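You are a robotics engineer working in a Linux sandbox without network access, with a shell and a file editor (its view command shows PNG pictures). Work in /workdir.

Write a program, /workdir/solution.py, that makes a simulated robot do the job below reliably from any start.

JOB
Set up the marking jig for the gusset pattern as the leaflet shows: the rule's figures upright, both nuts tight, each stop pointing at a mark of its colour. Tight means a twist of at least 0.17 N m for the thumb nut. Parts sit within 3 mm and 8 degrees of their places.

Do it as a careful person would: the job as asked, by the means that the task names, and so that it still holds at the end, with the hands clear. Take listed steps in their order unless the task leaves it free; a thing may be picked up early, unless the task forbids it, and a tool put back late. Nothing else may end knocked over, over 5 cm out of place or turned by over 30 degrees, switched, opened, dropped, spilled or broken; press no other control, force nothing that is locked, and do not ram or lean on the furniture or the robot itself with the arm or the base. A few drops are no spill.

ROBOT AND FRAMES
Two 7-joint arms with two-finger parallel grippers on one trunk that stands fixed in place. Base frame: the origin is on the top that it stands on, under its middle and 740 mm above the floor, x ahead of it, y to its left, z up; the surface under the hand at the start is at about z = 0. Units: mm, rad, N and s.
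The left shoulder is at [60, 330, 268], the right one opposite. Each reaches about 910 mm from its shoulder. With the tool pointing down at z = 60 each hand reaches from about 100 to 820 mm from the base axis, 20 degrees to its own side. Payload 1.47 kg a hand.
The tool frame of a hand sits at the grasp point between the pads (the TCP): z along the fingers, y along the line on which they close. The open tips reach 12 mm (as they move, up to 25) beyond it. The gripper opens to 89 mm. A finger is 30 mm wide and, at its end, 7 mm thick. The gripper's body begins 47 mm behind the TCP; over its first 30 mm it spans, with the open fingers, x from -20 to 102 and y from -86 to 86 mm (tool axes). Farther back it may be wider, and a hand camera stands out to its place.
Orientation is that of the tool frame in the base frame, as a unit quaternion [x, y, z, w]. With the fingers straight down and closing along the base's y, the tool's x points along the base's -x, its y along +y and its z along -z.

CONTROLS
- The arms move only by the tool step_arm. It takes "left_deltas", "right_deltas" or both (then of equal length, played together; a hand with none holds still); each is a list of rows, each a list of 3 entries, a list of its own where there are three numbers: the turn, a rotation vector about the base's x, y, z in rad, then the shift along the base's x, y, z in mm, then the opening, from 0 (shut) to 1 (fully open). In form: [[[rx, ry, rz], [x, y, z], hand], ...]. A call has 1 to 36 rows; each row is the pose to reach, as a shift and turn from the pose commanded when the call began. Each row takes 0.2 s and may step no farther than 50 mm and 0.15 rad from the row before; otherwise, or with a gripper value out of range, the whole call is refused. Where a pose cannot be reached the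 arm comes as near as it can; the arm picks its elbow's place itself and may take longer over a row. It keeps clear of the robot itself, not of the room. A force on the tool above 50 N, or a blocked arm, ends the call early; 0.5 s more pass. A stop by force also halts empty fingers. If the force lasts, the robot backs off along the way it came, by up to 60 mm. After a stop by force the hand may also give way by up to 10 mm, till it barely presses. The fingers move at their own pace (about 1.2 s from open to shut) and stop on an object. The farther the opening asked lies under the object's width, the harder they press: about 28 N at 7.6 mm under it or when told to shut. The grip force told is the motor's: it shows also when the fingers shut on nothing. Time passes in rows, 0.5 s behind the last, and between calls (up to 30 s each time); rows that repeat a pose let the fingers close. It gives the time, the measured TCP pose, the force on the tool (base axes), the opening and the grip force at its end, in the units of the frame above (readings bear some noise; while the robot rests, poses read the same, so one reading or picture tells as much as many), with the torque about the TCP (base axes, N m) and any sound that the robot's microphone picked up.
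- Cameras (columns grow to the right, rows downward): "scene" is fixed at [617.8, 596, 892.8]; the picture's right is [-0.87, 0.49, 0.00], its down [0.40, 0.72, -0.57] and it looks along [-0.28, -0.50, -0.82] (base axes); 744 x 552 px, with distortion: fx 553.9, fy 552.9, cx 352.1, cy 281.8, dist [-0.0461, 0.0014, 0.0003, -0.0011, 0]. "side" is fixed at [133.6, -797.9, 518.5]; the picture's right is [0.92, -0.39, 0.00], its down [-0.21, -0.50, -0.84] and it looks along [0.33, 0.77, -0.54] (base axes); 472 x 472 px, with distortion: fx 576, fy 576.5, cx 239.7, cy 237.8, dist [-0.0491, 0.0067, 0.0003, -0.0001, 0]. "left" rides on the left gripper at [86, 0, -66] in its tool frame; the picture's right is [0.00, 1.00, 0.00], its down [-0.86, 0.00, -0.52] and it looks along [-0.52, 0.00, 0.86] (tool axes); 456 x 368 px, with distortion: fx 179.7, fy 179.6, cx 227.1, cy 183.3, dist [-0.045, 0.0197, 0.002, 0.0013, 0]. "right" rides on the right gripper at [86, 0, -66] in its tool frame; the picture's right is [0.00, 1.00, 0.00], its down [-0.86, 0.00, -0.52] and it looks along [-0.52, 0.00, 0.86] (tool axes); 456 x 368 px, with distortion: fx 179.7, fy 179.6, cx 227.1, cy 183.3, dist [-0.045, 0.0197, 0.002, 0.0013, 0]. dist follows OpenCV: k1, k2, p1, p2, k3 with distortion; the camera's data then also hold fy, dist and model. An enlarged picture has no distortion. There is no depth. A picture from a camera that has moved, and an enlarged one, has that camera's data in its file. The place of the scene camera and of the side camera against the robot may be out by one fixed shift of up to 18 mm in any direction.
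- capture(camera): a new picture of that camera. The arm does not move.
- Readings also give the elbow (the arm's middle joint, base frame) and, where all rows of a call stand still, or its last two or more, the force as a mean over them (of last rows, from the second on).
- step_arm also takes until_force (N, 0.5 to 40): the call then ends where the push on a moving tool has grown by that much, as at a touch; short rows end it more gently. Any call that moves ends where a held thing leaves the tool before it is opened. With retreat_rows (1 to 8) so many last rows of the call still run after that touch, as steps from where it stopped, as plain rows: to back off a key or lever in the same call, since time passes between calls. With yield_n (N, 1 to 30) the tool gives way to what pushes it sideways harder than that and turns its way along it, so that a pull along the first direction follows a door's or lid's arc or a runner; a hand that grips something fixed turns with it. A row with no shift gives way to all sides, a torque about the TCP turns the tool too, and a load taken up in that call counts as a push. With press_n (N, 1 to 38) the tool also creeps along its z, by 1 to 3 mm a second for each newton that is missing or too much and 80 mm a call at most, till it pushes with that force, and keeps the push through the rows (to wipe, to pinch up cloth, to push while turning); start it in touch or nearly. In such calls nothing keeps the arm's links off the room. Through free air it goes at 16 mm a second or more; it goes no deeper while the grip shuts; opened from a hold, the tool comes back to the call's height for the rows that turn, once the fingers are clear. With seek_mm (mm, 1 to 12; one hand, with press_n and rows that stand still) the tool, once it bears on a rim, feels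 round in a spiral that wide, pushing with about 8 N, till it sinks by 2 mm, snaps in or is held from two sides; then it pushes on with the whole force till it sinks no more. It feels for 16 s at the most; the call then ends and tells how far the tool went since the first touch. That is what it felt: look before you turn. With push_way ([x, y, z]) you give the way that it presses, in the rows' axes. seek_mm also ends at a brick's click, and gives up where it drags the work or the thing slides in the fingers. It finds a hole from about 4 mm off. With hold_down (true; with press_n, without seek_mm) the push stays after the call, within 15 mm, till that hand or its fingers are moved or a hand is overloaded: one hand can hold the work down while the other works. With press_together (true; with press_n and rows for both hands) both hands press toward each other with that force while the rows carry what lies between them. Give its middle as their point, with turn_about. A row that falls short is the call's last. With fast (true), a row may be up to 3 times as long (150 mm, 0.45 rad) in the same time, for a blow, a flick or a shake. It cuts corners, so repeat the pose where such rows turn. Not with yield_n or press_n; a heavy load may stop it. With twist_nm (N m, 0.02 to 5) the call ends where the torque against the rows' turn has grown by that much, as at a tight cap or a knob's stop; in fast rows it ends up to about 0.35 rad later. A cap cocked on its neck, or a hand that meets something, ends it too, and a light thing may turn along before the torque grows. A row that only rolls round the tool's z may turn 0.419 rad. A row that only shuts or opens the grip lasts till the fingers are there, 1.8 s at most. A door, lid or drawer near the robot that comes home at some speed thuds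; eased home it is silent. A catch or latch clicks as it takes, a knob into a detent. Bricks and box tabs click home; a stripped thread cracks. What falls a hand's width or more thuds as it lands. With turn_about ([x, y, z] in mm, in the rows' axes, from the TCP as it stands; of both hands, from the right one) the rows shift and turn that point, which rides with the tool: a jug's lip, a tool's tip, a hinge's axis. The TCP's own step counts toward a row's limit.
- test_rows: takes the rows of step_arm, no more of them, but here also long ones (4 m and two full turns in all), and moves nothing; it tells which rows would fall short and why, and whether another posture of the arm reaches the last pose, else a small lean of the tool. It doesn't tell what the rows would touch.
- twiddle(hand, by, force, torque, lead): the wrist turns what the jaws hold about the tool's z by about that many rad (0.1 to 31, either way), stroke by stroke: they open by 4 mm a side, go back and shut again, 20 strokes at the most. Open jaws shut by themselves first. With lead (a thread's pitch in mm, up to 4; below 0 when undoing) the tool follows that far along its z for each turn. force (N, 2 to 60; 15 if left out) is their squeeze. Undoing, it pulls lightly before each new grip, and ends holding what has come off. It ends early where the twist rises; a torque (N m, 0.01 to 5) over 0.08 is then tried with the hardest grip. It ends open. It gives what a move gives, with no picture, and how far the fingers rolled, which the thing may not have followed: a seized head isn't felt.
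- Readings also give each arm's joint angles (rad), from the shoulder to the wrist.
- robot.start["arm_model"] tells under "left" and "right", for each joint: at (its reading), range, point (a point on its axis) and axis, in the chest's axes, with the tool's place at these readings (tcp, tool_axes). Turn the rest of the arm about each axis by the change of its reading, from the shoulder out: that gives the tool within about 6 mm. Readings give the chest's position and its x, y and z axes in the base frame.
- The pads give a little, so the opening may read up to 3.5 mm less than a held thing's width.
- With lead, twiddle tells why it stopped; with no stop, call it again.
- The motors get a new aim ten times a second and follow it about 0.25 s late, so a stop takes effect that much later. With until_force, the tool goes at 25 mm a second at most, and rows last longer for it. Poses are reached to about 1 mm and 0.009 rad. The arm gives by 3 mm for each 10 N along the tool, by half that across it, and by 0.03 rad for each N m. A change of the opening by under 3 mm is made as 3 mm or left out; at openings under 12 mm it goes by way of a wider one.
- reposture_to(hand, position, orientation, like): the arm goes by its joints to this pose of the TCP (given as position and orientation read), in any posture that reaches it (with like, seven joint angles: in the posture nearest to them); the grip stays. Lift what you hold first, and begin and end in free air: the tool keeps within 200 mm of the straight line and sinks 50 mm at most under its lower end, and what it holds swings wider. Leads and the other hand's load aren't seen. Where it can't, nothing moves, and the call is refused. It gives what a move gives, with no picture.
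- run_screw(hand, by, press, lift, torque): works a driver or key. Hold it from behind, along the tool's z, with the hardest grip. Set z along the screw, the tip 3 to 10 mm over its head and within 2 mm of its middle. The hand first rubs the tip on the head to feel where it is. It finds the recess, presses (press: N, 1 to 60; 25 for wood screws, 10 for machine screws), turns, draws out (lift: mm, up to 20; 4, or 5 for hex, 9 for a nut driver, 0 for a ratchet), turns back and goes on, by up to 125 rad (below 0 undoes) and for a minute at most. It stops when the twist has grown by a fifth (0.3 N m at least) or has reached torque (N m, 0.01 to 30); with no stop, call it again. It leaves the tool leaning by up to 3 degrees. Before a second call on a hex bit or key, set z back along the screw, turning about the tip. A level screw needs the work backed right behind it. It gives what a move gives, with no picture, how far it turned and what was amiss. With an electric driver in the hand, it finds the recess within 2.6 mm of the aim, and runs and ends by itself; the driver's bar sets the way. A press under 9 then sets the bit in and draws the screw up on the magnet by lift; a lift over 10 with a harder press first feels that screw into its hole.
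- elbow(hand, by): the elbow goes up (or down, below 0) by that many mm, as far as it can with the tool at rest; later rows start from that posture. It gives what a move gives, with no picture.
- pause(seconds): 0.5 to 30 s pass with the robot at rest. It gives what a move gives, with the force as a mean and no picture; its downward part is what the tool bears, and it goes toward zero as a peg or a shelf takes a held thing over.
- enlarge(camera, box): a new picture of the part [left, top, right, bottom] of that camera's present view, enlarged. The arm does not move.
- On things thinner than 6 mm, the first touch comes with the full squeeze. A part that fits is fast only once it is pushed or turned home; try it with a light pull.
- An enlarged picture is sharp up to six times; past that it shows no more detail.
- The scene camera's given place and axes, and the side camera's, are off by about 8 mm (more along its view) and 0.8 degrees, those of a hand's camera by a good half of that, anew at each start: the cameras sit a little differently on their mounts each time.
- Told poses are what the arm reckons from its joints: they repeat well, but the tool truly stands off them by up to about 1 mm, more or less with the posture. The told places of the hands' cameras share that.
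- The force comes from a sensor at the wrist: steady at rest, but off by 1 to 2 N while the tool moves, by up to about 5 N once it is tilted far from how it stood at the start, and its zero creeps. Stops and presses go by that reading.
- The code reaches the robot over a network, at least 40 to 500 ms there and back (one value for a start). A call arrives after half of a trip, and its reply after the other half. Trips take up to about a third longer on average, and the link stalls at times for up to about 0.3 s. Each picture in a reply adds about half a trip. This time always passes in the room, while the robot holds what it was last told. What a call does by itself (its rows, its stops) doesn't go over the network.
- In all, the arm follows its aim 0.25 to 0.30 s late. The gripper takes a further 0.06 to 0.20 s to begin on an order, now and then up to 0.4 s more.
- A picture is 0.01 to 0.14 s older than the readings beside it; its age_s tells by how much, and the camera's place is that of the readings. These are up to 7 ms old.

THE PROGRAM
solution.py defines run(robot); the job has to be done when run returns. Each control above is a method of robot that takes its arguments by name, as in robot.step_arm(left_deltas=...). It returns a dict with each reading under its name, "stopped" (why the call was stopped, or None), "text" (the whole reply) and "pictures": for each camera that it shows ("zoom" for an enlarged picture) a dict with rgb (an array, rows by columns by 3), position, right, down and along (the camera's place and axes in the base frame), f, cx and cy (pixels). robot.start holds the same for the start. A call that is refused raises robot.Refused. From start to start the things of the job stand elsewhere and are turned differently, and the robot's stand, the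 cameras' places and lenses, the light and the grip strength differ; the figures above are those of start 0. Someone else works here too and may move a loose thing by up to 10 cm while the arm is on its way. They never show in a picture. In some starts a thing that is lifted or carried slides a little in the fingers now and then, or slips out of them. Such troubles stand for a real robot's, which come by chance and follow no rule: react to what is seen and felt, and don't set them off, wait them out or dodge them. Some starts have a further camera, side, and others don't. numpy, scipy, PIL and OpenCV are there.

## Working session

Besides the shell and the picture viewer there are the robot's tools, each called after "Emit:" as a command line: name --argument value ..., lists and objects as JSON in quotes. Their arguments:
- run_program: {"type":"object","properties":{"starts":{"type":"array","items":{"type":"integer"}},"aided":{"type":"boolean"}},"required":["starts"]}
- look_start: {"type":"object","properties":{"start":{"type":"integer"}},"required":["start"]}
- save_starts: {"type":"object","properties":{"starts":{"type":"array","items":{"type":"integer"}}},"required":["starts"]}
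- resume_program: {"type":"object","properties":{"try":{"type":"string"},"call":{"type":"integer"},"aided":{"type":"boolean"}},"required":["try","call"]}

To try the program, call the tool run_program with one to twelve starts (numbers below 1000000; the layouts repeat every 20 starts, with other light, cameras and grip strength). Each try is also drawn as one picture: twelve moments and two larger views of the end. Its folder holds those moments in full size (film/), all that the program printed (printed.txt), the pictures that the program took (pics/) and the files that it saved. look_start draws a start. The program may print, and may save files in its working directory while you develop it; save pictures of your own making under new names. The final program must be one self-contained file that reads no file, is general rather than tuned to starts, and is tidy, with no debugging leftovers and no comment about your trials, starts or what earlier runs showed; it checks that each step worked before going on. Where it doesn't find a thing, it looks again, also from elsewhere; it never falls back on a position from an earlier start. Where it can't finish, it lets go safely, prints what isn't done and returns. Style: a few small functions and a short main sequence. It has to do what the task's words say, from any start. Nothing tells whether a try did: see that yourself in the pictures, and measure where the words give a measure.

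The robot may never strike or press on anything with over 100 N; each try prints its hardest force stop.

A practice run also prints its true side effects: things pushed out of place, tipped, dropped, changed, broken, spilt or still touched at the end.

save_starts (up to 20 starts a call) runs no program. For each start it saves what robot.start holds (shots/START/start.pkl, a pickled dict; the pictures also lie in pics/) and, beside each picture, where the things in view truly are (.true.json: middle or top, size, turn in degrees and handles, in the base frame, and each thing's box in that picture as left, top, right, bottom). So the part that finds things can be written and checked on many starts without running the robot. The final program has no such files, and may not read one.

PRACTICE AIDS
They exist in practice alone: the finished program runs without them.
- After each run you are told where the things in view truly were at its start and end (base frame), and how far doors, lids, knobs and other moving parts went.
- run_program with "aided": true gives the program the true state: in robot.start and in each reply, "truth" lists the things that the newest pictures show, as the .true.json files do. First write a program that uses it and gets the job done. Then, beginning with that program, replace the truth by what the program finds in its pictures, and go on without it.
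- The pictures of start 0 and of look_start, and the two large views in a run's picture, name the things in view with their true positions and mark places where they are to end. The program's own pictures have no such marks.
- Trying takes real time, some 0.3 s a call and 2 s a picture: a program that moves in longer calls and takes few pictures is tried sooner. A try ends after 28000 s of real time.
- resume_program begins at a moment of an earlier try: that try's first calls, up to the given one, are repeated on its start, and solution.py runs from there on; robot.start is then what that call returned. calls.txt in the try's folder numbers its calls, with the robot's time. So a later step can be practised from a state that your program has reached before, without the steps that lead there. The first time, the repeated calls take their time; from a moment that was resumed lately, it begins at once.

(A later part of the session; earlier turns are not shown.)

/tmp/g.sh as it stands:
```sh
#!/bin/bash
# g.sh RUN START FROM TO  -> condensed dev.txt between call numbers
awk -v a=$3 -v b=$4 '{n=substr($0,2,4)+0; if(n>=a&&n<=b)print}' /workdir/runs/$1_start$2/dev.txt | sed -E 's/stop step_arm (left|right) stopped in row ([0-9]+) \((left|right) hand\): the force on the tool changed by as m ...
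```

```bash
cd /workdir; /tmp/g.sh 028 60 0 999 175 | grep -v "elbow\|searched" | head -90
```

```text
[139 210] LEG rule left from [414.1 371.2 21.2] yaw-8.5 up0.0 w30.0/41 gc0.0 lean0>0 str 0.1 0.1 tight 0.3 0.8 REST [250. 20. 0.] yaw-90.0 up0.0 0.0s
[142 214] see rule m0.85 d[1.1 0.1 0.2] a0.1 [415.2 371.3 21.3] yaw-8.5 up0.1 | err [1.2 0.3 -0.2] tyaw -9.0 tt 0
[144 218] see rule m0.83 d[-0. -0.2 -0.1] a0.1 [415.2 371. 21.2] yaw-8.6 up0.1 | err [1.2 0. -0.3] tyaw -9.0 tt 0
[146 224] grip 27.5 -> 30.0 17.8N F[0.2 0.2 0.8] at [415.3 371. 39.7] q[-0.2 0. 0.1 2.6 -0. 0.5 -0.2]
[150 231] see rule m0.91 d[0. 1.7 -0.6] a0.3 [250.4 21.9 39.4] yaw-90.1 up0.4 | err [0.4 -0.1 -0.1] tyaw -90.0 tt 0
[152 233] see rule m0.88 d[0. 0. -0.1] a0.1 [250.2 20.3 13.7] yaw-90.1 up0.2 | err [0.2 -0.7 -0.8] tyaw -90.0 tt 0
[153 235] touch r8 [249.3, 17.9, 25.2] [-0.2, 0.5, 0.9] 
[154 236] feel short 11.0 at [249.2 18. 25.2] F[-0.4 0.5 0.7]
[155 238] grip 41.0 -> 41.2 0.0N F[-0.1 0.1 0.4] at [249.2 18. 25.2] q[0.5 0.1 0.5 2.6 -0.2 0.4 -0.4]
[169 256] jig d[0. 0. 0.] a0.00
[169 256] locate rule at [250. 20. 2.] m0.78 [2.5e+02 2.0e+01 1.0e-01] yaw-89.7 up0.0 4.7s | err [1. -0. -0.4] tyaw -90.0 tt 0
[171 256] LEG rule left from [2.5e+02 2.0e+01 1.0e-01] yaw-89.7 up0.0 w30.0/41 gc10.0 lean40>40 str 0.0 0.0 tight 1.6 0.0 REST [240. 20. 0.] yaw-80.0 up0.0 0.0s
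[174 268] see rule m0.84 d[-0.2 -0.4 0.1] a0.1 [2.498e+02 1.950e+01 2.000e-01] yaw-89.8 up0.0 | err [0.8 -0.5 -0.3] tyaw -90.0 tt 0
[176 272] see rule m0.79 d[-0.1 1.6 0.5] a0.0 [249.6 21.1 0.7] yaw-89.8 up0.0 | err [0.6 1.1 0.2] tyaw -90.0 tt 0
[178 278] touch r5 [250.1, 16.0, 27.8] [-1.2, 0.2, 0.4] 
[179 279] feel short 3.3 at [250.1 16. 27.8] F[-0.9 -0.1 0.5]
[180 281] grip 27.5 -> 30.0 16.2N F[-1.4 0.7 3.7] at [250.1 16. 27.8] q[0.4 0.8 0.9 2. -0.7 1.5 0.1]
[184 285] see rule m0.55 d[0. 0.7 -1.4] a0.3 [239.6 21.4 38.9] yaw-80.1 up0.4 | err [-0.4 2.4 0.4] tyaw -80.0 tt 0
[184 285] see rule m0.56 d[0. 0.6 -1. ] a0.5 [239.6 21.3 39.3] yaw-80.0 up0.5 | err [-0.4 2.3 0.8] tyaw -80.0 tt 0
[186 287] see rule m0.65 d[0.2 -1.1 -0.2] a0.1 [240.5 18.3 13.6] yaw-80.0 up0.3 | err [0.5 0.3 0.1] tyaw -80.0 tt 0
[186 287] see rule m0.65 d[0. -0.1 0.3] a0.2 [240.3 19.3 14.1] yaw-80.0 up0.6 | err [0.3 1.3 0.6] tyaw -80.0 tt 0
[188 289] see rule m0.60 d[-0.2 1. 0.4] a0.2 [239.6 21.2 14.5] yaw-80.0 up0.3 | err [0.6 2.2 -0. ] tyaw -80.0 tt 1
[188 289] see rule m0.58 d[-0. -0.1 0. ] a0.0 [239.7 20.1 14.1] yaw-80.0 up0.5 | err [0.7 1.2 -0.4] tyaw -80.0 tt 1
[190 290] see rule m0.58 d[-0. 0. 0.1] a0.0 [239.8 20.5 14.2] yaw-80.0 up0.5 | err [-0.2 1.5 0.7] tyaw -80.0 tt 0
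[190 290] see rule m0.58 d[-0. 0. 0.1] a0.1 [239.8 20.5 14.2] yaw-80.0 up0.5 | err [-0.2 1.5 0.7] tyaw -80.0 tt 0
[191 294] touch r12 [241.1, 13.8, 28.7] [-1.8, -0.2, 0.3] 
[192 295] feel short 5.5 at [241.2 13.9 28.7] F[-1.9 -0.2 0. ]
[193 296] grip 41.0 -> 41.6 0.0N F[-1.7 -0.2 -0.1] at [241.2 13.9 28.7] q[0.4 0.8 0.9 2. -0.6 1.5 0.2]
[207 315] jig d[0. 0. 0.] a0.00
[207 315] locate rule at [240. 20. 1.] m0.78 [240.9 18. 0. ] yaw-79.9 up0.0 4.4s | err [0.9 0. -0.5] tyaw -80.0 tt 0
[209 315] LEG rule left from [240.9 18. 0. ] yaw-79.9 up0.0 w30.0/41 gc10.0 lean40>40 str 0.0 0.0 tight 1.8 0.0 REST [250. 20. 0.] yaw-100.0 up0.0 0.0s
[212 327] see rule m0.85 d[-0.1 -0.6 -0.1] a0.1 [2.408e+02 1.740e+01 -1.000e-01] yaw-79.9 up0.1 | err [0.8 -0.5 -0.6] tyaw -80.0 tt 0
[214 331] see rule m0.80 d[-0.3 1.7 0.7] a0.0 [240.5 19.1 0.6] yaw-80.0 up0.0 | err [0.5 1.1 0.1] tyaw -80.0 tt 0
[216 336] touch r3 [241.3, 13.1, 28.1] [-1.4, 0.4, 0.4] 
[217 337] feel short 4.0 at [241.3 13.1 28.1] F[-1.5 0.4 0.5]
[218 339] grip 27.5 -> 30.0 16.6N F[-0.9 -0.8 3.2] at [241.3 13.1 28.1] q[-1.5 -0.6 2.6 2. 0.1 1.3 -0.4]
[222 344] see rule m0.53 d[-0. -0.5 -1.3] a0.1 [250.2 20.5 38.5] yaw-100.0 up0.1 | err [0.2 0.5 -0. ] tyaw -100.0 tt 0
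[222 344] see rule m0.44 d[0.9 5. 5.2] a0.4 [251.1 26. 45. ] yaw-100.1 up0.6 | err [1.2 6.1 6.5] tyaw -100.0 tt 0
[224 346] see rule m0.52 d[0. 0.1 0.2] a0.2 [250.3 19.5 14.4] yaw-100.0 up0.2 | err [0.3 0.5 0.9] tyaw -100.0 tt 0
[224 346] see rule m0.52 d[-0.2 -1.7 1.7] a0.1 [250. 17.7 15.9] yaw-100.0 up0.2 | err [0. -1.3 2.4] tyaw -100.0 tt 0
[225 350] touch r12 [248.8, 14.0, 28.9] [-0.8, 0.0, 0.2] 
[226 351] feel short 5.3 at [248.7 14.1 28.9] F[-0.9 -0.2 0.2]
[227 352] grip 41.0 -> 41.6 0.1N F[-1.1 0.2 0.3] at [248.7 14.1 28.9] q[-1.4 -0.5 2.6 2.1 -0.1 1.2 -0.5]
[241 371] jig d[0. 0. 0.] a0.00
[241 371] locate rule at [250. 20. 2.] m0.79 [249.7 19.4 0.4] yaw-99.9 up0.0 4.7s | err [0.7 0.4 -0.1] tyaw -100.0 tt 0
[243 371] LEG rule left from [249.7 19.4 0.4] yaw-99.9 up0.0 w30.0/41 gc10.0 lean40>40 str 0.0 0.0 tight 1.2 0.0 REST [245. 20. 0.] yaw-90.0 up0.0 0.0s
[246 384] see rule m0.85 d[-0.1 -0.5 -0.3] a0.1 [2.496e+02 1.890e+01 2.000e-01] yaw-99.9 up0.1 | err [0.6 -0.1 -0.3] tyaw -100.0 tt 0
[248 388] see rule m0.78 d[0.1 -0. -0.1] a0.1 [2.497e+02 1.890e+01 1.000e-01] yaw-100.0 up0.1 | err [0.7 -0.1 -0.4] tyaw -100.0 tt 0
[250 393] touch r3 [249.1, 14.1, 28.2] [-0.9, 0.3, 0.9] 
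[251 394] feel short 4.3 at [249.2 14.1 28.2] F[-0.6 0.5 0.8]
[252 396] grip 27.5 -> 30.0 16.2N F[-0.3 -0.2 2.8] at [249.2 14.1 28.2] q[-1.4 -0.5 2.6 2.1 -0.1 1.2 -0.5]
[256 400] see rule m0.62 d[0.1 1.1 -0.6] a0.2 [244.4 21.8 39.4] yaw-90.1 up0.3 | err [0.4 0.8 -0.1] tyaw -90.0 tt 0
[256 400] see rule m0.61 d[0.1 1.1 -0.4] a0.4 [244.4 21.8 39.6] yaw-90.1 up0.4 | err [0.4 0.8 0.1] tyaw -90.0 tt 0
[258 403] see rule m0.59 d[0. -0.1 0.1] a0.0 [245.5 20.2 13.9] yaw-90.2 up0.3 | err [0.5 0.2 0.4] tyaw -90.0 tt 0
[258 403] see rule m0.59 d[0. -0.1 0.1] a0.1 [245.5 20.2 14. ] yaw-90.2 up0.3 | err [0.5 0.2 0.5] tyaw -90.0 tt 0
[260 404] see rule m0.57 d[-0. -0. -0.] a0.0 [245.2 20.6 13.8] yaw-89.7 up0.5 | err [0.2 0.6 0.3] tyaw -90.0 tt 1
[260 404] see rule m0.57 d[-0. -0. 0.] a0.0 [245.2 20.6 13.8] yaw-89.7 up0.5 | err [0.2 0.6 0.3] tyaw -90.0 tt 1
[262 406] see rule m0.62 d[0. 0.2 -0.1] a0.0 [245.1 19.8 14.3] yaw-90.2 up0.2 | err [0.2 0.8 -0.2] tyaw -90.0 tt 0
[262 406] see rule m0.62 d[0. -0. 0.1] a0.0 [245.1 19.6 14.5] yaw-90.2 up0.2 | err [0.2 0.6 -0. ] tyaw -90.0 tt 0
[263 409] touch r12 [244.8, 13.3, 29.0] [-1.0, 0.5, 1.3] 
[264 410] feel short 5.2 at [244.8 13.3 29. ] F[-0.8 0.5 0.9]
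[265 412] grip 41.0 -> 41.6 0.1N F[-0.8 0.4 0.7] at [244.8 13.3 29. ] q[-1.5 -0.6 2.6 2. 0. 1.3 -0.4]
[279 431] jig d[0. 0. 0.] a0.00
[279 431] locate rule at [245. 20. 2.] m0.78 [2.452e+02 1.890e+01 1.000e-01] yaw-90.1 up0.0 4.5s | err [0.2 -0.2 -0.4] tyaw -90.0 tt 0
[281 431] LEG rule left from [2.452e+02 1.890e+01 1.000e-01] yaw-90.1 up0.0 w30.0/41 gc10.0 lean40>40 str 0.0 0.0 tight 1.7 0.0 SEAT [423.5 20.3 20. ] yaw-90.0 up0.0 0.2s
[284 442] see rule m0.84 d[-0.1 -0.1 0. ] a0.1 [2.45e+02 1.87e+01 1.00e-01] yaw-90.1 up0.1 | err [0. -0.3 -0.4] tyaw -90.0 tt 0
[286 446] see rule m0.80 d[0.1 1.5 0.6] a0.1 [245.2 20.2 0.6] yaw-90.1 up0.0 | err [0.2 1.2 0.1] tyaw -90.0 tt 0
[288 452] touch r3 [244.8, 14.6, 28.2] [-1.1, 0.5, 0.6] 
[289 453] feel short 3.9 at [244.8 14.6 28.2] F[-1.3 0.4 0.5]
[290 454] grip 27.5 -> 30.0 16.2N F[-1.2 -0.5 3. ] at [244.8 14.6 28.2] q[-1.4 -0.6 2.6 2. 0. 1.3 -0.4]
[294 459] see rule m0.84 d[0.5 -1.2 -0. ] a0.2 [424.3 20.1 60. ] yaw-90.0 up0.2 | err [1.3 0.1 1.5] tyaw -90.0 tt 0
[294 459] jig d[-0. 1.5 0. ] a0.14
[296 461] see rule m0.76 d[-0.1 1.4 -1.6] a0.1 [422.8 22.9 39.4] yaw-90.0 up0.2 | err [0.8 1.9 -0.1] tyaw -90.0 tt 0
[296 461] jig d[-0.1 -0.7 0.2] a0.07
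[298 462] see rule m0.80 d[-0.1 -0.2 0.4] a0.2 [423.7 21.1 41.7] yaw-90.0 up0.4 | err [0.7 1.1 0.2] tyaw -90.0 tt 0
[298 462] jig d[0.3 0.1 -0.1] a0.07
[300 466] grip 41.0 -> 41.6 0.1N F[-1.5 0. 0.1] at [423.3 15.5 57. ] q[-1.7 -0.8 2.5 1.6 -0. 1.3 -0.7]
[314 485] jig d[0. 0. 0.] a0.00
[314 485] locate rule at [424. 21. 22.] m0.80 [423.6 20.1 20. ] yaw-89.9 up0.0 3.2s | err [0.6 0.1 -0.5] tyaw -90.0 tt 0
[314 485] PLACED rule off 0.3
```

```bash
cd /workdir; wc -l src/*; awk 'length>120{print FILENAME": "FNR}' src/[a-h]*.py; cat src/h_work.py
```

```text
   206 src/a_geom.py
   172 src/b_shapes.py
    81 src/c_view.py
   117 src/d_fit.py
   262 src/d_search.py
   227 src/e_arm.py
   314 src/f_bench.py
   272 src/g_plan.py
   345 src/h_work.py
    86 src/z_dev.py
  2082 total
# ---------------------------------------------------------------- moving a part

def offset(kind, T, goal, height_share=0.6):
    """How far the farthest corner of a part lies from where it would be at the goal; height counts less."""
    corners = kind.shape.corners * (Z if kind.likeness > 2 else 1)
    misses = [apply(T, corners) - apply(goal @ turn, corners) for turn in kind.turns[:2]]
    return norm(np.array(misses) * (1, 1, height_share), axis=2).max(1).min()


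def scaled(kind, spread):
    """The spread of a small part's pose as it is for this kind: the longer it is, the less it can be turned."""
    return np.array(spread) * np.repeat((1, min(1, 50 / kind.shape.radius)), 3)


def look_at(bench, arm, part, spread, views=()):
    """Take one more picture of a part that lies about where it is expected, and correct its pose."""
    views = [*views, arm.zoom(part.centre, 1.15 * part.shape.radius + 8)]
    merit, T = refit(part.kind, part.pose, views, bench.beside(part), scaled(part.kind, spread))
    if merit < 0.55 or better_twin(part.kind, T, views, bench.beside(part), 5) is not None:
        bench.forget(part)
        raise Trouble(f"the {part.kind.name} does not lie as expected")
    part.pose = T
    return views


def reach_for(bench, arm, part, grasp_pose):
    """Bring the open fingers around the part, looking twice on the way."""
    expected, spread = part.pose, (2, 2, 1.5, 1, 1, 3)
    travel(bench, arm, lookout(part.pose @ grasp_pose))
    views = look_at(bench, arm, part, spread)
    if arm.feel(backed(part.pose @ grasp_pose, 35), 10) > 3:
        raise Trouble(f"something is in the way of the {part.kind.name}")
    look_at(bench, arm, part, spread, views)
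    distance, angle = gap(part.pose, expected)
    if distance > 6 or angle > 8:
        raise Trouble(f"the {part.kind.name} has moved")
    if arm.feel(part.pose @ grasp_pose, 2.5, 4) > 3:
        raise Trouble(f"the fingers don't get around the {part.kind.name}")


def take(bench, leg):
    """Grip the part and lift it."""
    arm, part, grasp = leg.arm, leg.take.part, leg.grasp
    part.pose = leg.take.pose
    reach_for(bench, arm, part, grasp.pose)
    if part.kind.bite and lean_of(grasp.pose) > 20:  # the pads' corners have to come right down beside the strip
        arm.feel(lifted(arm.pose, -4), 0.7, 2)
    arm.grip(grasp.width - part.kind.squeeze)
    if not arm.grips(grasp.width):
        raise Trouble(f"the fingers missed the {part.kind.name}")
    arm.part, arm.hold = part, inv(arm.pose) @ part.pose
    arm.hold[1, 3] = inv(grasp.pose)[1, 3]
    if arm.feel(lifted(arm.pose, RISE), 5, 12) > 5 or not arm.grips(grasp.width):
        raise Trouble(f"the {part.kind.name} did not come up")


def aim(bench, leg):
    """See how the part sits in the fingers and where the jig lies; returns the tool's pose with the part at its end."""
    arm, part, kind = leg.arm, leg.take.part, leg.take.part.kind
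    part.pose = arm.pose @ arm.hold
    views = [arm.zoom(part.centre, 1.15 * part.shape.radius + 12)]
    merit, T = 0, arm.pose @ arm.hold
    for spread in ((2, 0.5, 2, 1, 2, 1), (8, 0.5, 6, 1.5, 14, 1.5)):
        if merit < 0.7:
            found = refit(kind, arm.pose @ arm.hold, views, bench.beside(part), scaled(kind, spread), arm.pose)
            merit, T = found if found[0] > merit + 0.04 else (merit, T)
    if not arm.grips(leg.grasp.width) or (merit < 0.5 and leg.give.place is not None):
        raise Trouble(f"the {kind.name} has slipped")
    if merit >= 0.5:
        part.pose, arm.hold = T, inv(arm.pose) @ T
    if leg.give.place is None:
        return leg.give.pose @ inv(arm.hold)
    if not kind.bite:
        views.append(arm.zoom(apply(bench.jig.pose, leg.give.place[:3, 3]), 130))
    follow_jig(bench, views)
    return bench.jig.pose @ leg.give.place @ inv(arm.hold)


def line_up(bench, leg, height):
    """Hold the part this high right over its end; returns the tool's pose with the part there."""
    arm, part = leg.arm, leg.take.part
    for look in range(4):
        goal = aim(bench, leg)
        if look and offset(part.kind, part.pose, lifted(goal @ arm.hold, height), 0.2) < 0.8:
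            break
        if Space(bench.things(part)).clearance(leg.grasp.hand, lifted(goal, 1.3 * leg.give.slack), 1) < -1.5:
            raise Trouble(f"the {part.kind.name} has slid too far in the fingers")
        arm.feel(lifted(goal, height))
    return goal


def lower(arm, goal, slack):
    """Lower the hand to within the slack of the goal's height; after a touch, go on from where it has given way to."""
    for force in (4, 6, 9):
        if arm.feel(goal, 1.5, force) < slack:
            return True
        goal = lifted(arm.pose, goal[2, 3] - arm.pose[2, 3])
    return False


def true_up(arm, goal):
    """Slide a part that stands free sideways till the hand is within a millimetre of the goal."""
    for _ in range(4):
        arm.settle()
        miss = (goal - arm.pose)[:3, 3] * (1, 1, 0)
        if norm(miss) < 0.9:
            break
        arm.play([shifted(arm.pose, 0.8 * miss)])


def deliver(bench, leg):
    """Carry the part over its end, line it up, and lower it till it or a finger touches."""
    arm, part, kind = leg.arm, leg.take.part, leg.take.part.kind
    entry, release, play = (0, -5, 6.5) if leg.give.place is None else (kind.entry, kind.release, 3)
    travel(bench, arm, lifted(leg.give.pose @ inv(arm.hold), kind.entry + HOVER))
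    for _ in range(3):
        goal = line_up(bench, leg, max(entry, leg.give.slack) + 6)
        down = lower(arm, lifted(goal, release), leg.give.slack + play - release)
        if not down and entry and not kind.bite and arm.grips(leg.grasp.width):
            arm.seek()
            down = arm.pose[2, 3] < goal[2, 3] + 3
        if down:
            if leg.give.place is not None and not entry:
                true_up(arm, goal)
            part.pose = goal @ arm.hold
            return
        arm.feel(lifted(goal, entry + 12), 5, 12)
    raise Trouble(f"the {kind.name} does not go in")


def let_go(arm, opening):
    arm.part = None
    arm.grip(opening)
    start = arm.pose
    arm.feel(backed(start, 35), 5, 10)
    arm.play(rows_between(arm.pose, lookout(start), 25))


def put_back(bench, leg):
    """After trouble: lower what the hand still holds where it came from, let go, and have the part looked for."""
    arm, part = leg.arm, leg.take.part
    if arm.part and arm.grips(leg.grasp.width):
        with contextlib.suppress(Trouble):
            if gap(arm.pose @ arm.hold, leg.take.pose)[0] > 15:
                travel(bench, arm, lifted(leg.take.pose @ inv(arm.hold), RISE))
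        arm.feel(lifted(arm.pose, -arm.pose[2, 3]), 3, 4)
    if arm.part:
        part.pose = arm.pose @ arm.hold
        part.pose[2, 3] = min(part.pose[2, 3], 25)
    let_go(arm, leg.grasp.opening)
    bench.forget(part)


def move(bench, leg):
    """Do one leg and see where the part has come to lie, a strip from all sides. A stance that fails is noted."""
    part = leg.take.part
    for step, stance in ((take, leg.take), (deliver, leg.give)):
        try:
            step(bench, leg)
        except Trouble:
            bench.setbacks.append((leg.arm, stance))
            put_back(bench, leg)
            raise
    let_go(leg.arm, leg.grasp.opening)
    part.moves += 1
    if part.kind.bite:
        bench.forget(part)
    else:
        look_at(bench, leg.arm, part, (1.5, 1.5, 1, 2, 2, 2))


def nudge(bench, kind):
    """Push a part of this kind that no grasp reaches into more room, and have it looked for."""
    arm, part, start, shift = plan_push(bench, kind)
    travel(bench, arm, lookout(start))
    if arm.feel(backed(start, 35), 10) < 3 and arm.feel(start, 2.5, 4) < 3:
        arm.feel(shifted(start, shift), 2.5, 5)
        arm.play([shifted(arm.pose, -0.1 * shift)])
        part.pose = shifted(part.pose, (arm.pose - start)[:3, 3])
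    let_go(arm, 0)
    bench.forget(part)


def put_in_place(bench, kind, place):
    """Bring a part of this kind to its place, given in the jig's frame, and return it."""
    for _ in range(8):
        if bench.hints or not bench.loose(kind):
            search(bench)
        for part in bench.parts:
            if part.kind is kind and offset(kind, part.pose, bench.jig.pose @ place) < kind.leeway:
                part.place, bench.setbacks = place, []
                return part
        if not bench.loose(kind):
            raise Trouble(f"the {kind.name} was not found")
        leg = plan_move(bench, kind, place)
        if not leg:
            nudge(bench, kind)
            continue
        try:
            move(bench, leg)
        except JigMoved:
            raise
        except Trouble as trouble:
            print(f"Trying again: {trouble}.")
    raise Trouble(f"the {kind.name} could not be fitted")


# ---------------------------------------------------------------- the nuts

STUD_THREAD = 6


def plan_strokes(bench, nut):
    """An arm, the grasp with which its strokes on the nut begin, and how far it is free to roll from there."""
    space = Space(bench.things(nut))
    grasps = np.array([pointing_down(0, 0, fingertip(24) - 2.5) @ turn for turn in NUT.turns])
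    arms = sorted(bench.arms, key=lambda arm: arm.distance_to(nut.centre) + 200 * arm.parked)
    for steps, arm in itertools.product((10, 6, 4, 2), arms):
        costs = [strain(arm, T, space) + 9 * (space.clearance(hand_shape(38), T, 3) < 3) for T in nut.pose @ grasps]
        for cost, k in sorted((np.roll(costs, -k)[:steps + 1].max(), k) for k in range(len(grasps))):
            if cost < 2.5:
                make_way(bench, arm)
                arm.asked, stroke = 36, nut.pose @ np.roll(grasps, -k, 0)[:steps + 1]
                if way_to(bench, arm, lookout(stroke[0]), stroke):
                    return arm, grasps[k], steps * 2 * np.pi / len(grasps)
    raise Trouble("no hand has room to turn the nut")


def screw_on(bench, x):
    """Set a nut on the stud at this x, screw it down until the twist rises, and give it one more hard stroke."""
    nut = put_in_place(bench, NUT, flat(x, 23, 23 + STUD_THREAD))
    nut.pose, seat = bench.jig.pose @ nut.place, lifted(nut.place, -STUD_THREAD)
    arm, grasp_pose, sweep = plan_strokes(bench, nut)
    travel(bench, arm, lookout(nut.pose @ grasp_pose))
    for distance in (35, 0):
        follow_jig(bench, [arm.zoom(nut.centre, 130)])
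        if arm.feel(backed(nut.pose @ grasp_pose, distance), 5, 4) > 2.5:
            let_go(arm, 36)
            bench.forget(nut)
            raise Trouble("the fingers don't get around the nut")
    start = arm.pose
    firm = any(arm.stroke(start, sweep, 0.2) for _ in range(int(2 * np.pi * (STUD_THREAD + 2) / sweep)))
    arm.stroke(start, min(sweep, 0.7), 0.28)
    let_go(arm, 36)
    follow_jig(bench, [arm.zoom(nut.centre, 130)])
    nut.pose = bench.jig.pose @ seat
    look_at(bench, arm, nut, (0.5, 0.5, 3, 1, 1, 1))
    if not firm or offset(NUT, nut.pose, bench.jig.pose @ seat, 1) > 4:
        bench.forget(nut)
        raise Trouble("a nut is not tight")
    nut.place = seat


# ---------------------------------------------------------------- the job

def lay_pattern(bench):
    """Fit the pattern; returns for each kind of stop the slots (their x in the jig) that face its marks."""
    pattern = put_in_place(bench, PATTERN, flat(0, -23, 20))
    arm = min(bench.arms, key=lambda arm: arm.distance_to(pattern.centre) + 200 * arm.parked)
    views = []
    for turn in (0, 90, -90, 45):
        look_from(bench, arm, pattern.centre, 260, turn)
        views += [arm.zoom(apply(pattern.pose, (x, 20, 2)), 85) for x in (-65, 65)]
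        T = fit(pattern.shape, pattern.pose, views, (2, 2, 0.5, 0.1, 0.1, 0.5), bench.beside(pattern))
        slots = {kind: SLOTS[marks_seen(kind.colours, apply(T, PATTERN.marks), views) > 0.45] for kind in STOPS}
        if all(len(slots[kind]) == kind.count for kind in STOPS):
            return slots
    bench.forget(pattern)
    raise Trouble("the pattern's marks could not be read")


def disturbed(bench):
    """Look over the jig from two sides; returns the parts that have left their places."""
    found = []
    for side in (-1, 1):
        parts = [part for part in bench.parts if part.place is not None and part.kind not in (RULE, PATTERN, NUT)
                 and side * (part.place[0, 3] - 1) > 0]
        middle = apply(bench.jig.pose, (90 * side, 0, 20))
        arm, shots = min(bench.arms, key=lambda arm: arm.distance_to(middle) + 200 * arm.parked), []
        for turn in (-70, 70):
            look_from(bench, arm, middle, 280, turn)
            shots.append([arm.zoom(middle, 150)] + [arm.zoom(p.centre, 1.15 * p.shape.radius + 15) for p in parts])
        wide_views, *close_views = map(list, zip(*shots))
        follow_jig(bench, wide_views)
        for part, views in zip(parts, close_views):
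            merit, T = refit(part.kind, part.pose, views, bench.beside(part), (1.5, 1.5, 1, 2, 2, 2))
            turned_round = better_twin(part.kind, T, views, bench.beside(part), 5) is not None
            if merit < 0.55 or turned_round or offset(part.kind, T, part.pose) > part.kind.leeway:
                found.append(part)
    return found


def recheck(bench):
    """See that all parts are still in their places, and put back those that aren't."""
    for _ in range(2):
        strays = disturbed(bench)
        for part in strays:
            bench.forget(part)
            persist(bench, put_in_place, part.kind, part.place)
        if not strays:
            break


def persist(bench, step, *arguments):
    """Do a step of the job; after trouble, take stock anew and try again."""
    for attempt in range(4):
        try:
            if attempt or not bench.trays:
                take_stock(bench, attempt)
            return step(bench, *arguments)
        except Trouble as trouble:
            if attempt == 3:
                raise
            print(f"Looking again: {trouble}.")


def assemble(bench):
    """The leaflet's steps, in its order."""
    persist(bench, put_in_place, RULE, flat(0, 23, 20))
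    for x in (-168, 168):
        persist(bench, screw_on, x)
    persist(bench, put_in_place, FENCE, flat(-165, -40, 20))
    for kind, slots in persist(bench, lay_pattern).items():
        for x in slots:
            persist(bench, put_in_place, kind, flat(x, 52, 20))
    persist(bench, put_in_place, SQUARE, flat(38, -20.2, 22))
    for x in (-85, 108):
        persist(bench, put_in_place, WEIGHT, flat(x, -27, 22))
    persist(bench, put_in_place, PENCIL, flat(172, -45, 6))
    persist(bench, recheck)


def run(robot):
    bench = Bench(robot)
    try:
        assemble(bench)
        print("The jig is set up.")
    except Trouble as trouble:
        undone = [kind.name for kind in KINDS if bench.loose(kind) or kind in bench.missing()]
        print(f"Not done: {trouble}. Still to be fitted: {', '.join(undone) or 'nothing'}.")
    for arm in bench.arms:
        with contextlib.suppress(Trouble):
            park(bench, arm)
```

```bash
cd /workdir; cat src/z_dev.py; cat src/*.py > solution.py; python -c "import ast;ast.parse(open('solution.py').read())"; rm -rf /tmp/src_029; cp -r src /tmp/src_029
```

```text
# ================================================================ DEV ONLY
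import pickle as _pk, time as _tm, traceback as _tb
_F = open("dev.txt", "w", buffering=1); _LOG = []; _S = {"n": 0, "t": 0, "truth": [], "bench": None}
def _say(*a): print(f"[{_S['n']:4d} {_S['t']:6.0f}]", *a, file=_F)
class _Spy:
    def __init__(s, r): s.r, s.start, s.Refused = r, r.start, r.Refused
    def __getattr__(s, name):
        def call(**k):
            _S["n"] += 1
            try: r = getattr(s.r, name)(**k)
            except s.r.Refused as e: _say("REFUSED", name, str(e)[:200]); raise
            _S["t"] = r.get("time_s", _S["t"])
            if r.get("truth"): _S["truth"] = r["truth"]
            side = k.get("hand") or ("left" if "left_deltas" in k else "right")
            if r.get("stopped") or r.get("sound") or r.get("sounds"):
                _say("   stop", name, side, str(r.get("stopped"))[:110], r.get(side + "_position"), r.get(side + "_contact_force"), r.get("sound") or r.get("sounds") or "")
            if name == "test_rows":
                for key in r:
                    if "fall short" in key: _say("   test", key[:5], len(k[side + "_deltas"]), str(r[key])[:130])
            return r
        return call
def _p(T): return f"{T[:3, 3].round(1)} yaw{np.degrees(yaw_of(T)):.1f} up{np.degrees(np.arccos(T[2, 2].clip(-1, 1))):.1f}"
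def _tr(kind, T):
    c = apply(T, kind.shape.centre); w = kind.name.split()
    ts = [t for t in _S["truth"] if all(x in t["name"] for x in w)]
    if not ts: return ""
    t = min(ts, key=lambda t: norm(c - t["centre"])); e = c - t["centre"]
    return f"| err {e.round(1)} tyaw {t['yaw']} ttilt {t.get('tilt')}" if norm(e) < 30 else "| no truth near"
def _vs(views): return [dict(id=v.id, f=v.f, centre=v.centre, tool=v.tool, mount=v.mount, opening=v.opening, grey=v.grey) for v in views]
def _os(others): return [(o.kind.name if o.kind else [k for k, v in globals().items() if v is o.shape][0], o.pose) for o in others]
def _wrap(name, after=None, before=None, owner=None):
    f = getattr(owner, name) if owner else globals()[name]
    def g(*a, **k):
        if before: before(*a, **k)
        t = _tm.process_time()
        try: r = f(*a, **k)
        except Trouble as e:
            if not getattr(e, "said", 0): e.said = 1; _say("TROUBLE in", name, e)
            raise
        if after: after(r, _tm.process_time() - t, *a, **k)
        return r
    setattr(owner, name, g) if owner else globals().__setitem__(name, g)
_wrap("picture", lambda v, dt, *a: setattr(v, "id", _S["n"]), owner=Arm)
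_depth = [0]
def _refit(r, dt, kind, T, views, others, spread, axes=None):
    if _depth[0]: return
    _LOG.append(("refit", _S["n"], kind.name, T, _vs(views), _os(others), spread, axes, r))
    _say(f"   see {kind.name} m{r[0]:.2f} d{(r[1][:3, 3] - T[:3, 3]).round(1)} a{gap(T, r[1])[1]:.1f} {_p(r[1])}", _tr(kind, r[1]))
_wrap("refit", _refit)
def _locate(r, dt, kind, place, views, others, hint=None):
    _depth[0] = 0; _LOG.append(("locate", _S["n"], kind.name, place, _vs(views), _os(others), hint, r))
    _say(f"   locate {kind.name} at {place.round()} m{r[0]:.2f} {_p(r[1])} {dt:.1f}s", _tr(kind, r[1]))
_wrap("locate", _locate, lambda *a: _depth.__setitem__(0, 1))
def _leg(leg, dt, *a):
    if not leg: return _say("NO LEG", a[1].name, f"{dt:.1f}s")
    g = leg.grasp
    _say(f"LEG {leg.take.part.kind.name} {leg.arm.side} from {_p(leg.take.pose)} w{g.width:.1f}/{g.opening:.0f} gc{g.cost:.1f} lean{lean_of(leg.take.pose @ g.pose):.0f}>{lean_of(leg.give.pose @ g.pose):.0f} str {leg.take.strain(leg.arm):.1f} {leg.give.strain(leg.arm):.1f} tight {leg.take.tightness(g):.1f} {leg.give.tightness(g):.1f}", "SEAT" if leg.give.place is not None else "REST", _p(leg.give.pose), f"{dt:.1f}s")
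_wrap("plan_move", _leg)
_wrap("plan_push", lambda r, dt, *a: _say("PUSH", r[0].side, _p(r[1].pose), _p(r[2]), r[3].round()))
_wrap("go_home", lambda r, dt, arm: _say("HOME", arm.side, _p(arm.pose)), owner=Arm)
def _state(b): return [(o.kind.name if o.kind else None, o.pose, o.place) for o in b.things()]
_wrap("choose_leg", None, lambda b, *a: _LOG.append(("state", _S["n"], _state(b), b.top)))
_wrap("feel", lambda r, dt, arm, goal, *a: r > 0.01 and _say(f"   feel short {r:.1f} at {arm.pose[:3, 3].round(1)} F{arm.reading('contact_force')}"), owner=Arm)
_wrap("play", lambda r, dt, arm, poses, **k: not r and not k and _say(f"   PLAY failed {arm.side} {np.round(gap(arm.pose, poses[-1]), 1)} q{arm.reading('joint angles').round(2)}"), owner=Arm)
_wrap("grip", lambda r, dt, arm, w: _say(f"   grip {w:.1f} -> {arm.opening} {arm.reading('gripper_force')}N F{arm.reading('contact_force')} at {arm.pose[:3, 3].round(1)} q{arm.reading('joint angles').round(1)}"), owner=Arm)
_wrap("raise_elbow", lambda r, dt, arm: _say(f"   elbow {arm.side} q{arm.reading('joint angles').round(1)} {arm.reading('elbow')}"), owner=Arm)
_wrap("stroke", lambda r, dt, arm, *a: _say(f"   stroke {a[1]:.1f} {r} {arm.pose[:3, 3].round(1)}"), owner=Arm)
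_wrap("set_camera", lambda r, dt, b, arm, *a: _say("camera", arm.side, r, _p(b.jig.pose), (inv(MOUNT) @ arm.mount)[:3, 3].round(1)))
_wrap("seek", lambda r, dt, arm: _say(f"   SEEK {arm.pose[:3, 3].round(1)} F{arm.reading('contact_force')}"), owner=Arm)
_wrap("true_up", lambda r, dt, arm, goal: _say(f"   trued {(arm.pose - goal)[:3, 3].round(1)}"))
_wrap("resurvey", lambda r, dt, b, *a: _say("RESURVEY", _p(b.jig.pose), [_p(t.pose) for t in b.trays]))
_wrap("move_jig", None, lambda b, T: _say(f"   jig d{(T[:3, 3] - b.jig.pose[:3, 3]).round(1)} a{gap(T, b.jig.pose)[1]:.2f}"), owner=Bench)
_wrap("search", lambda r, dt, b, *a: _say("searched; missing", [k.name for k in b.missing()], "leaflet", _p(b.leaflet.pose), "trays", [_p(t.pose) for t in b.trays]))
_wrap("put_in_place", lambda r, dt, b, kind, place: _say(f"PLACED {kind.name} off {offset(kind, r.pose, b.jig.pose @ place):.1f}"))
_wrap("lay_pattern", lambda r, dt, b: _say("marks", {k.name: (v / 25.4 + 6).round() for k, v in r.items()}))
_wrap("plan_strokes", lambda r, dt, *a: _say("STROKES", r[0].side, round(r[2], 2)))
_wrap("disturbed", lambda r, dt, b: _say("disturbed", [p.kind.name for p in r]))
for _n in ("take", "deliver", "move", "screw_on", "go", "look_from", "survey", "recheck", "take_stock"): _wrap(_n)
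_run = run
def run(robot):
    _LOG.append(("start", {k: v for k, v in robot.start.items() if k not in ("truth",)}))
    try: _run(_Spy(robot))
    except Exception: _say(_tb.format_exc()); raise
    finally: _pk.dump(_LOG, open("log.pkl", "wb"))
```

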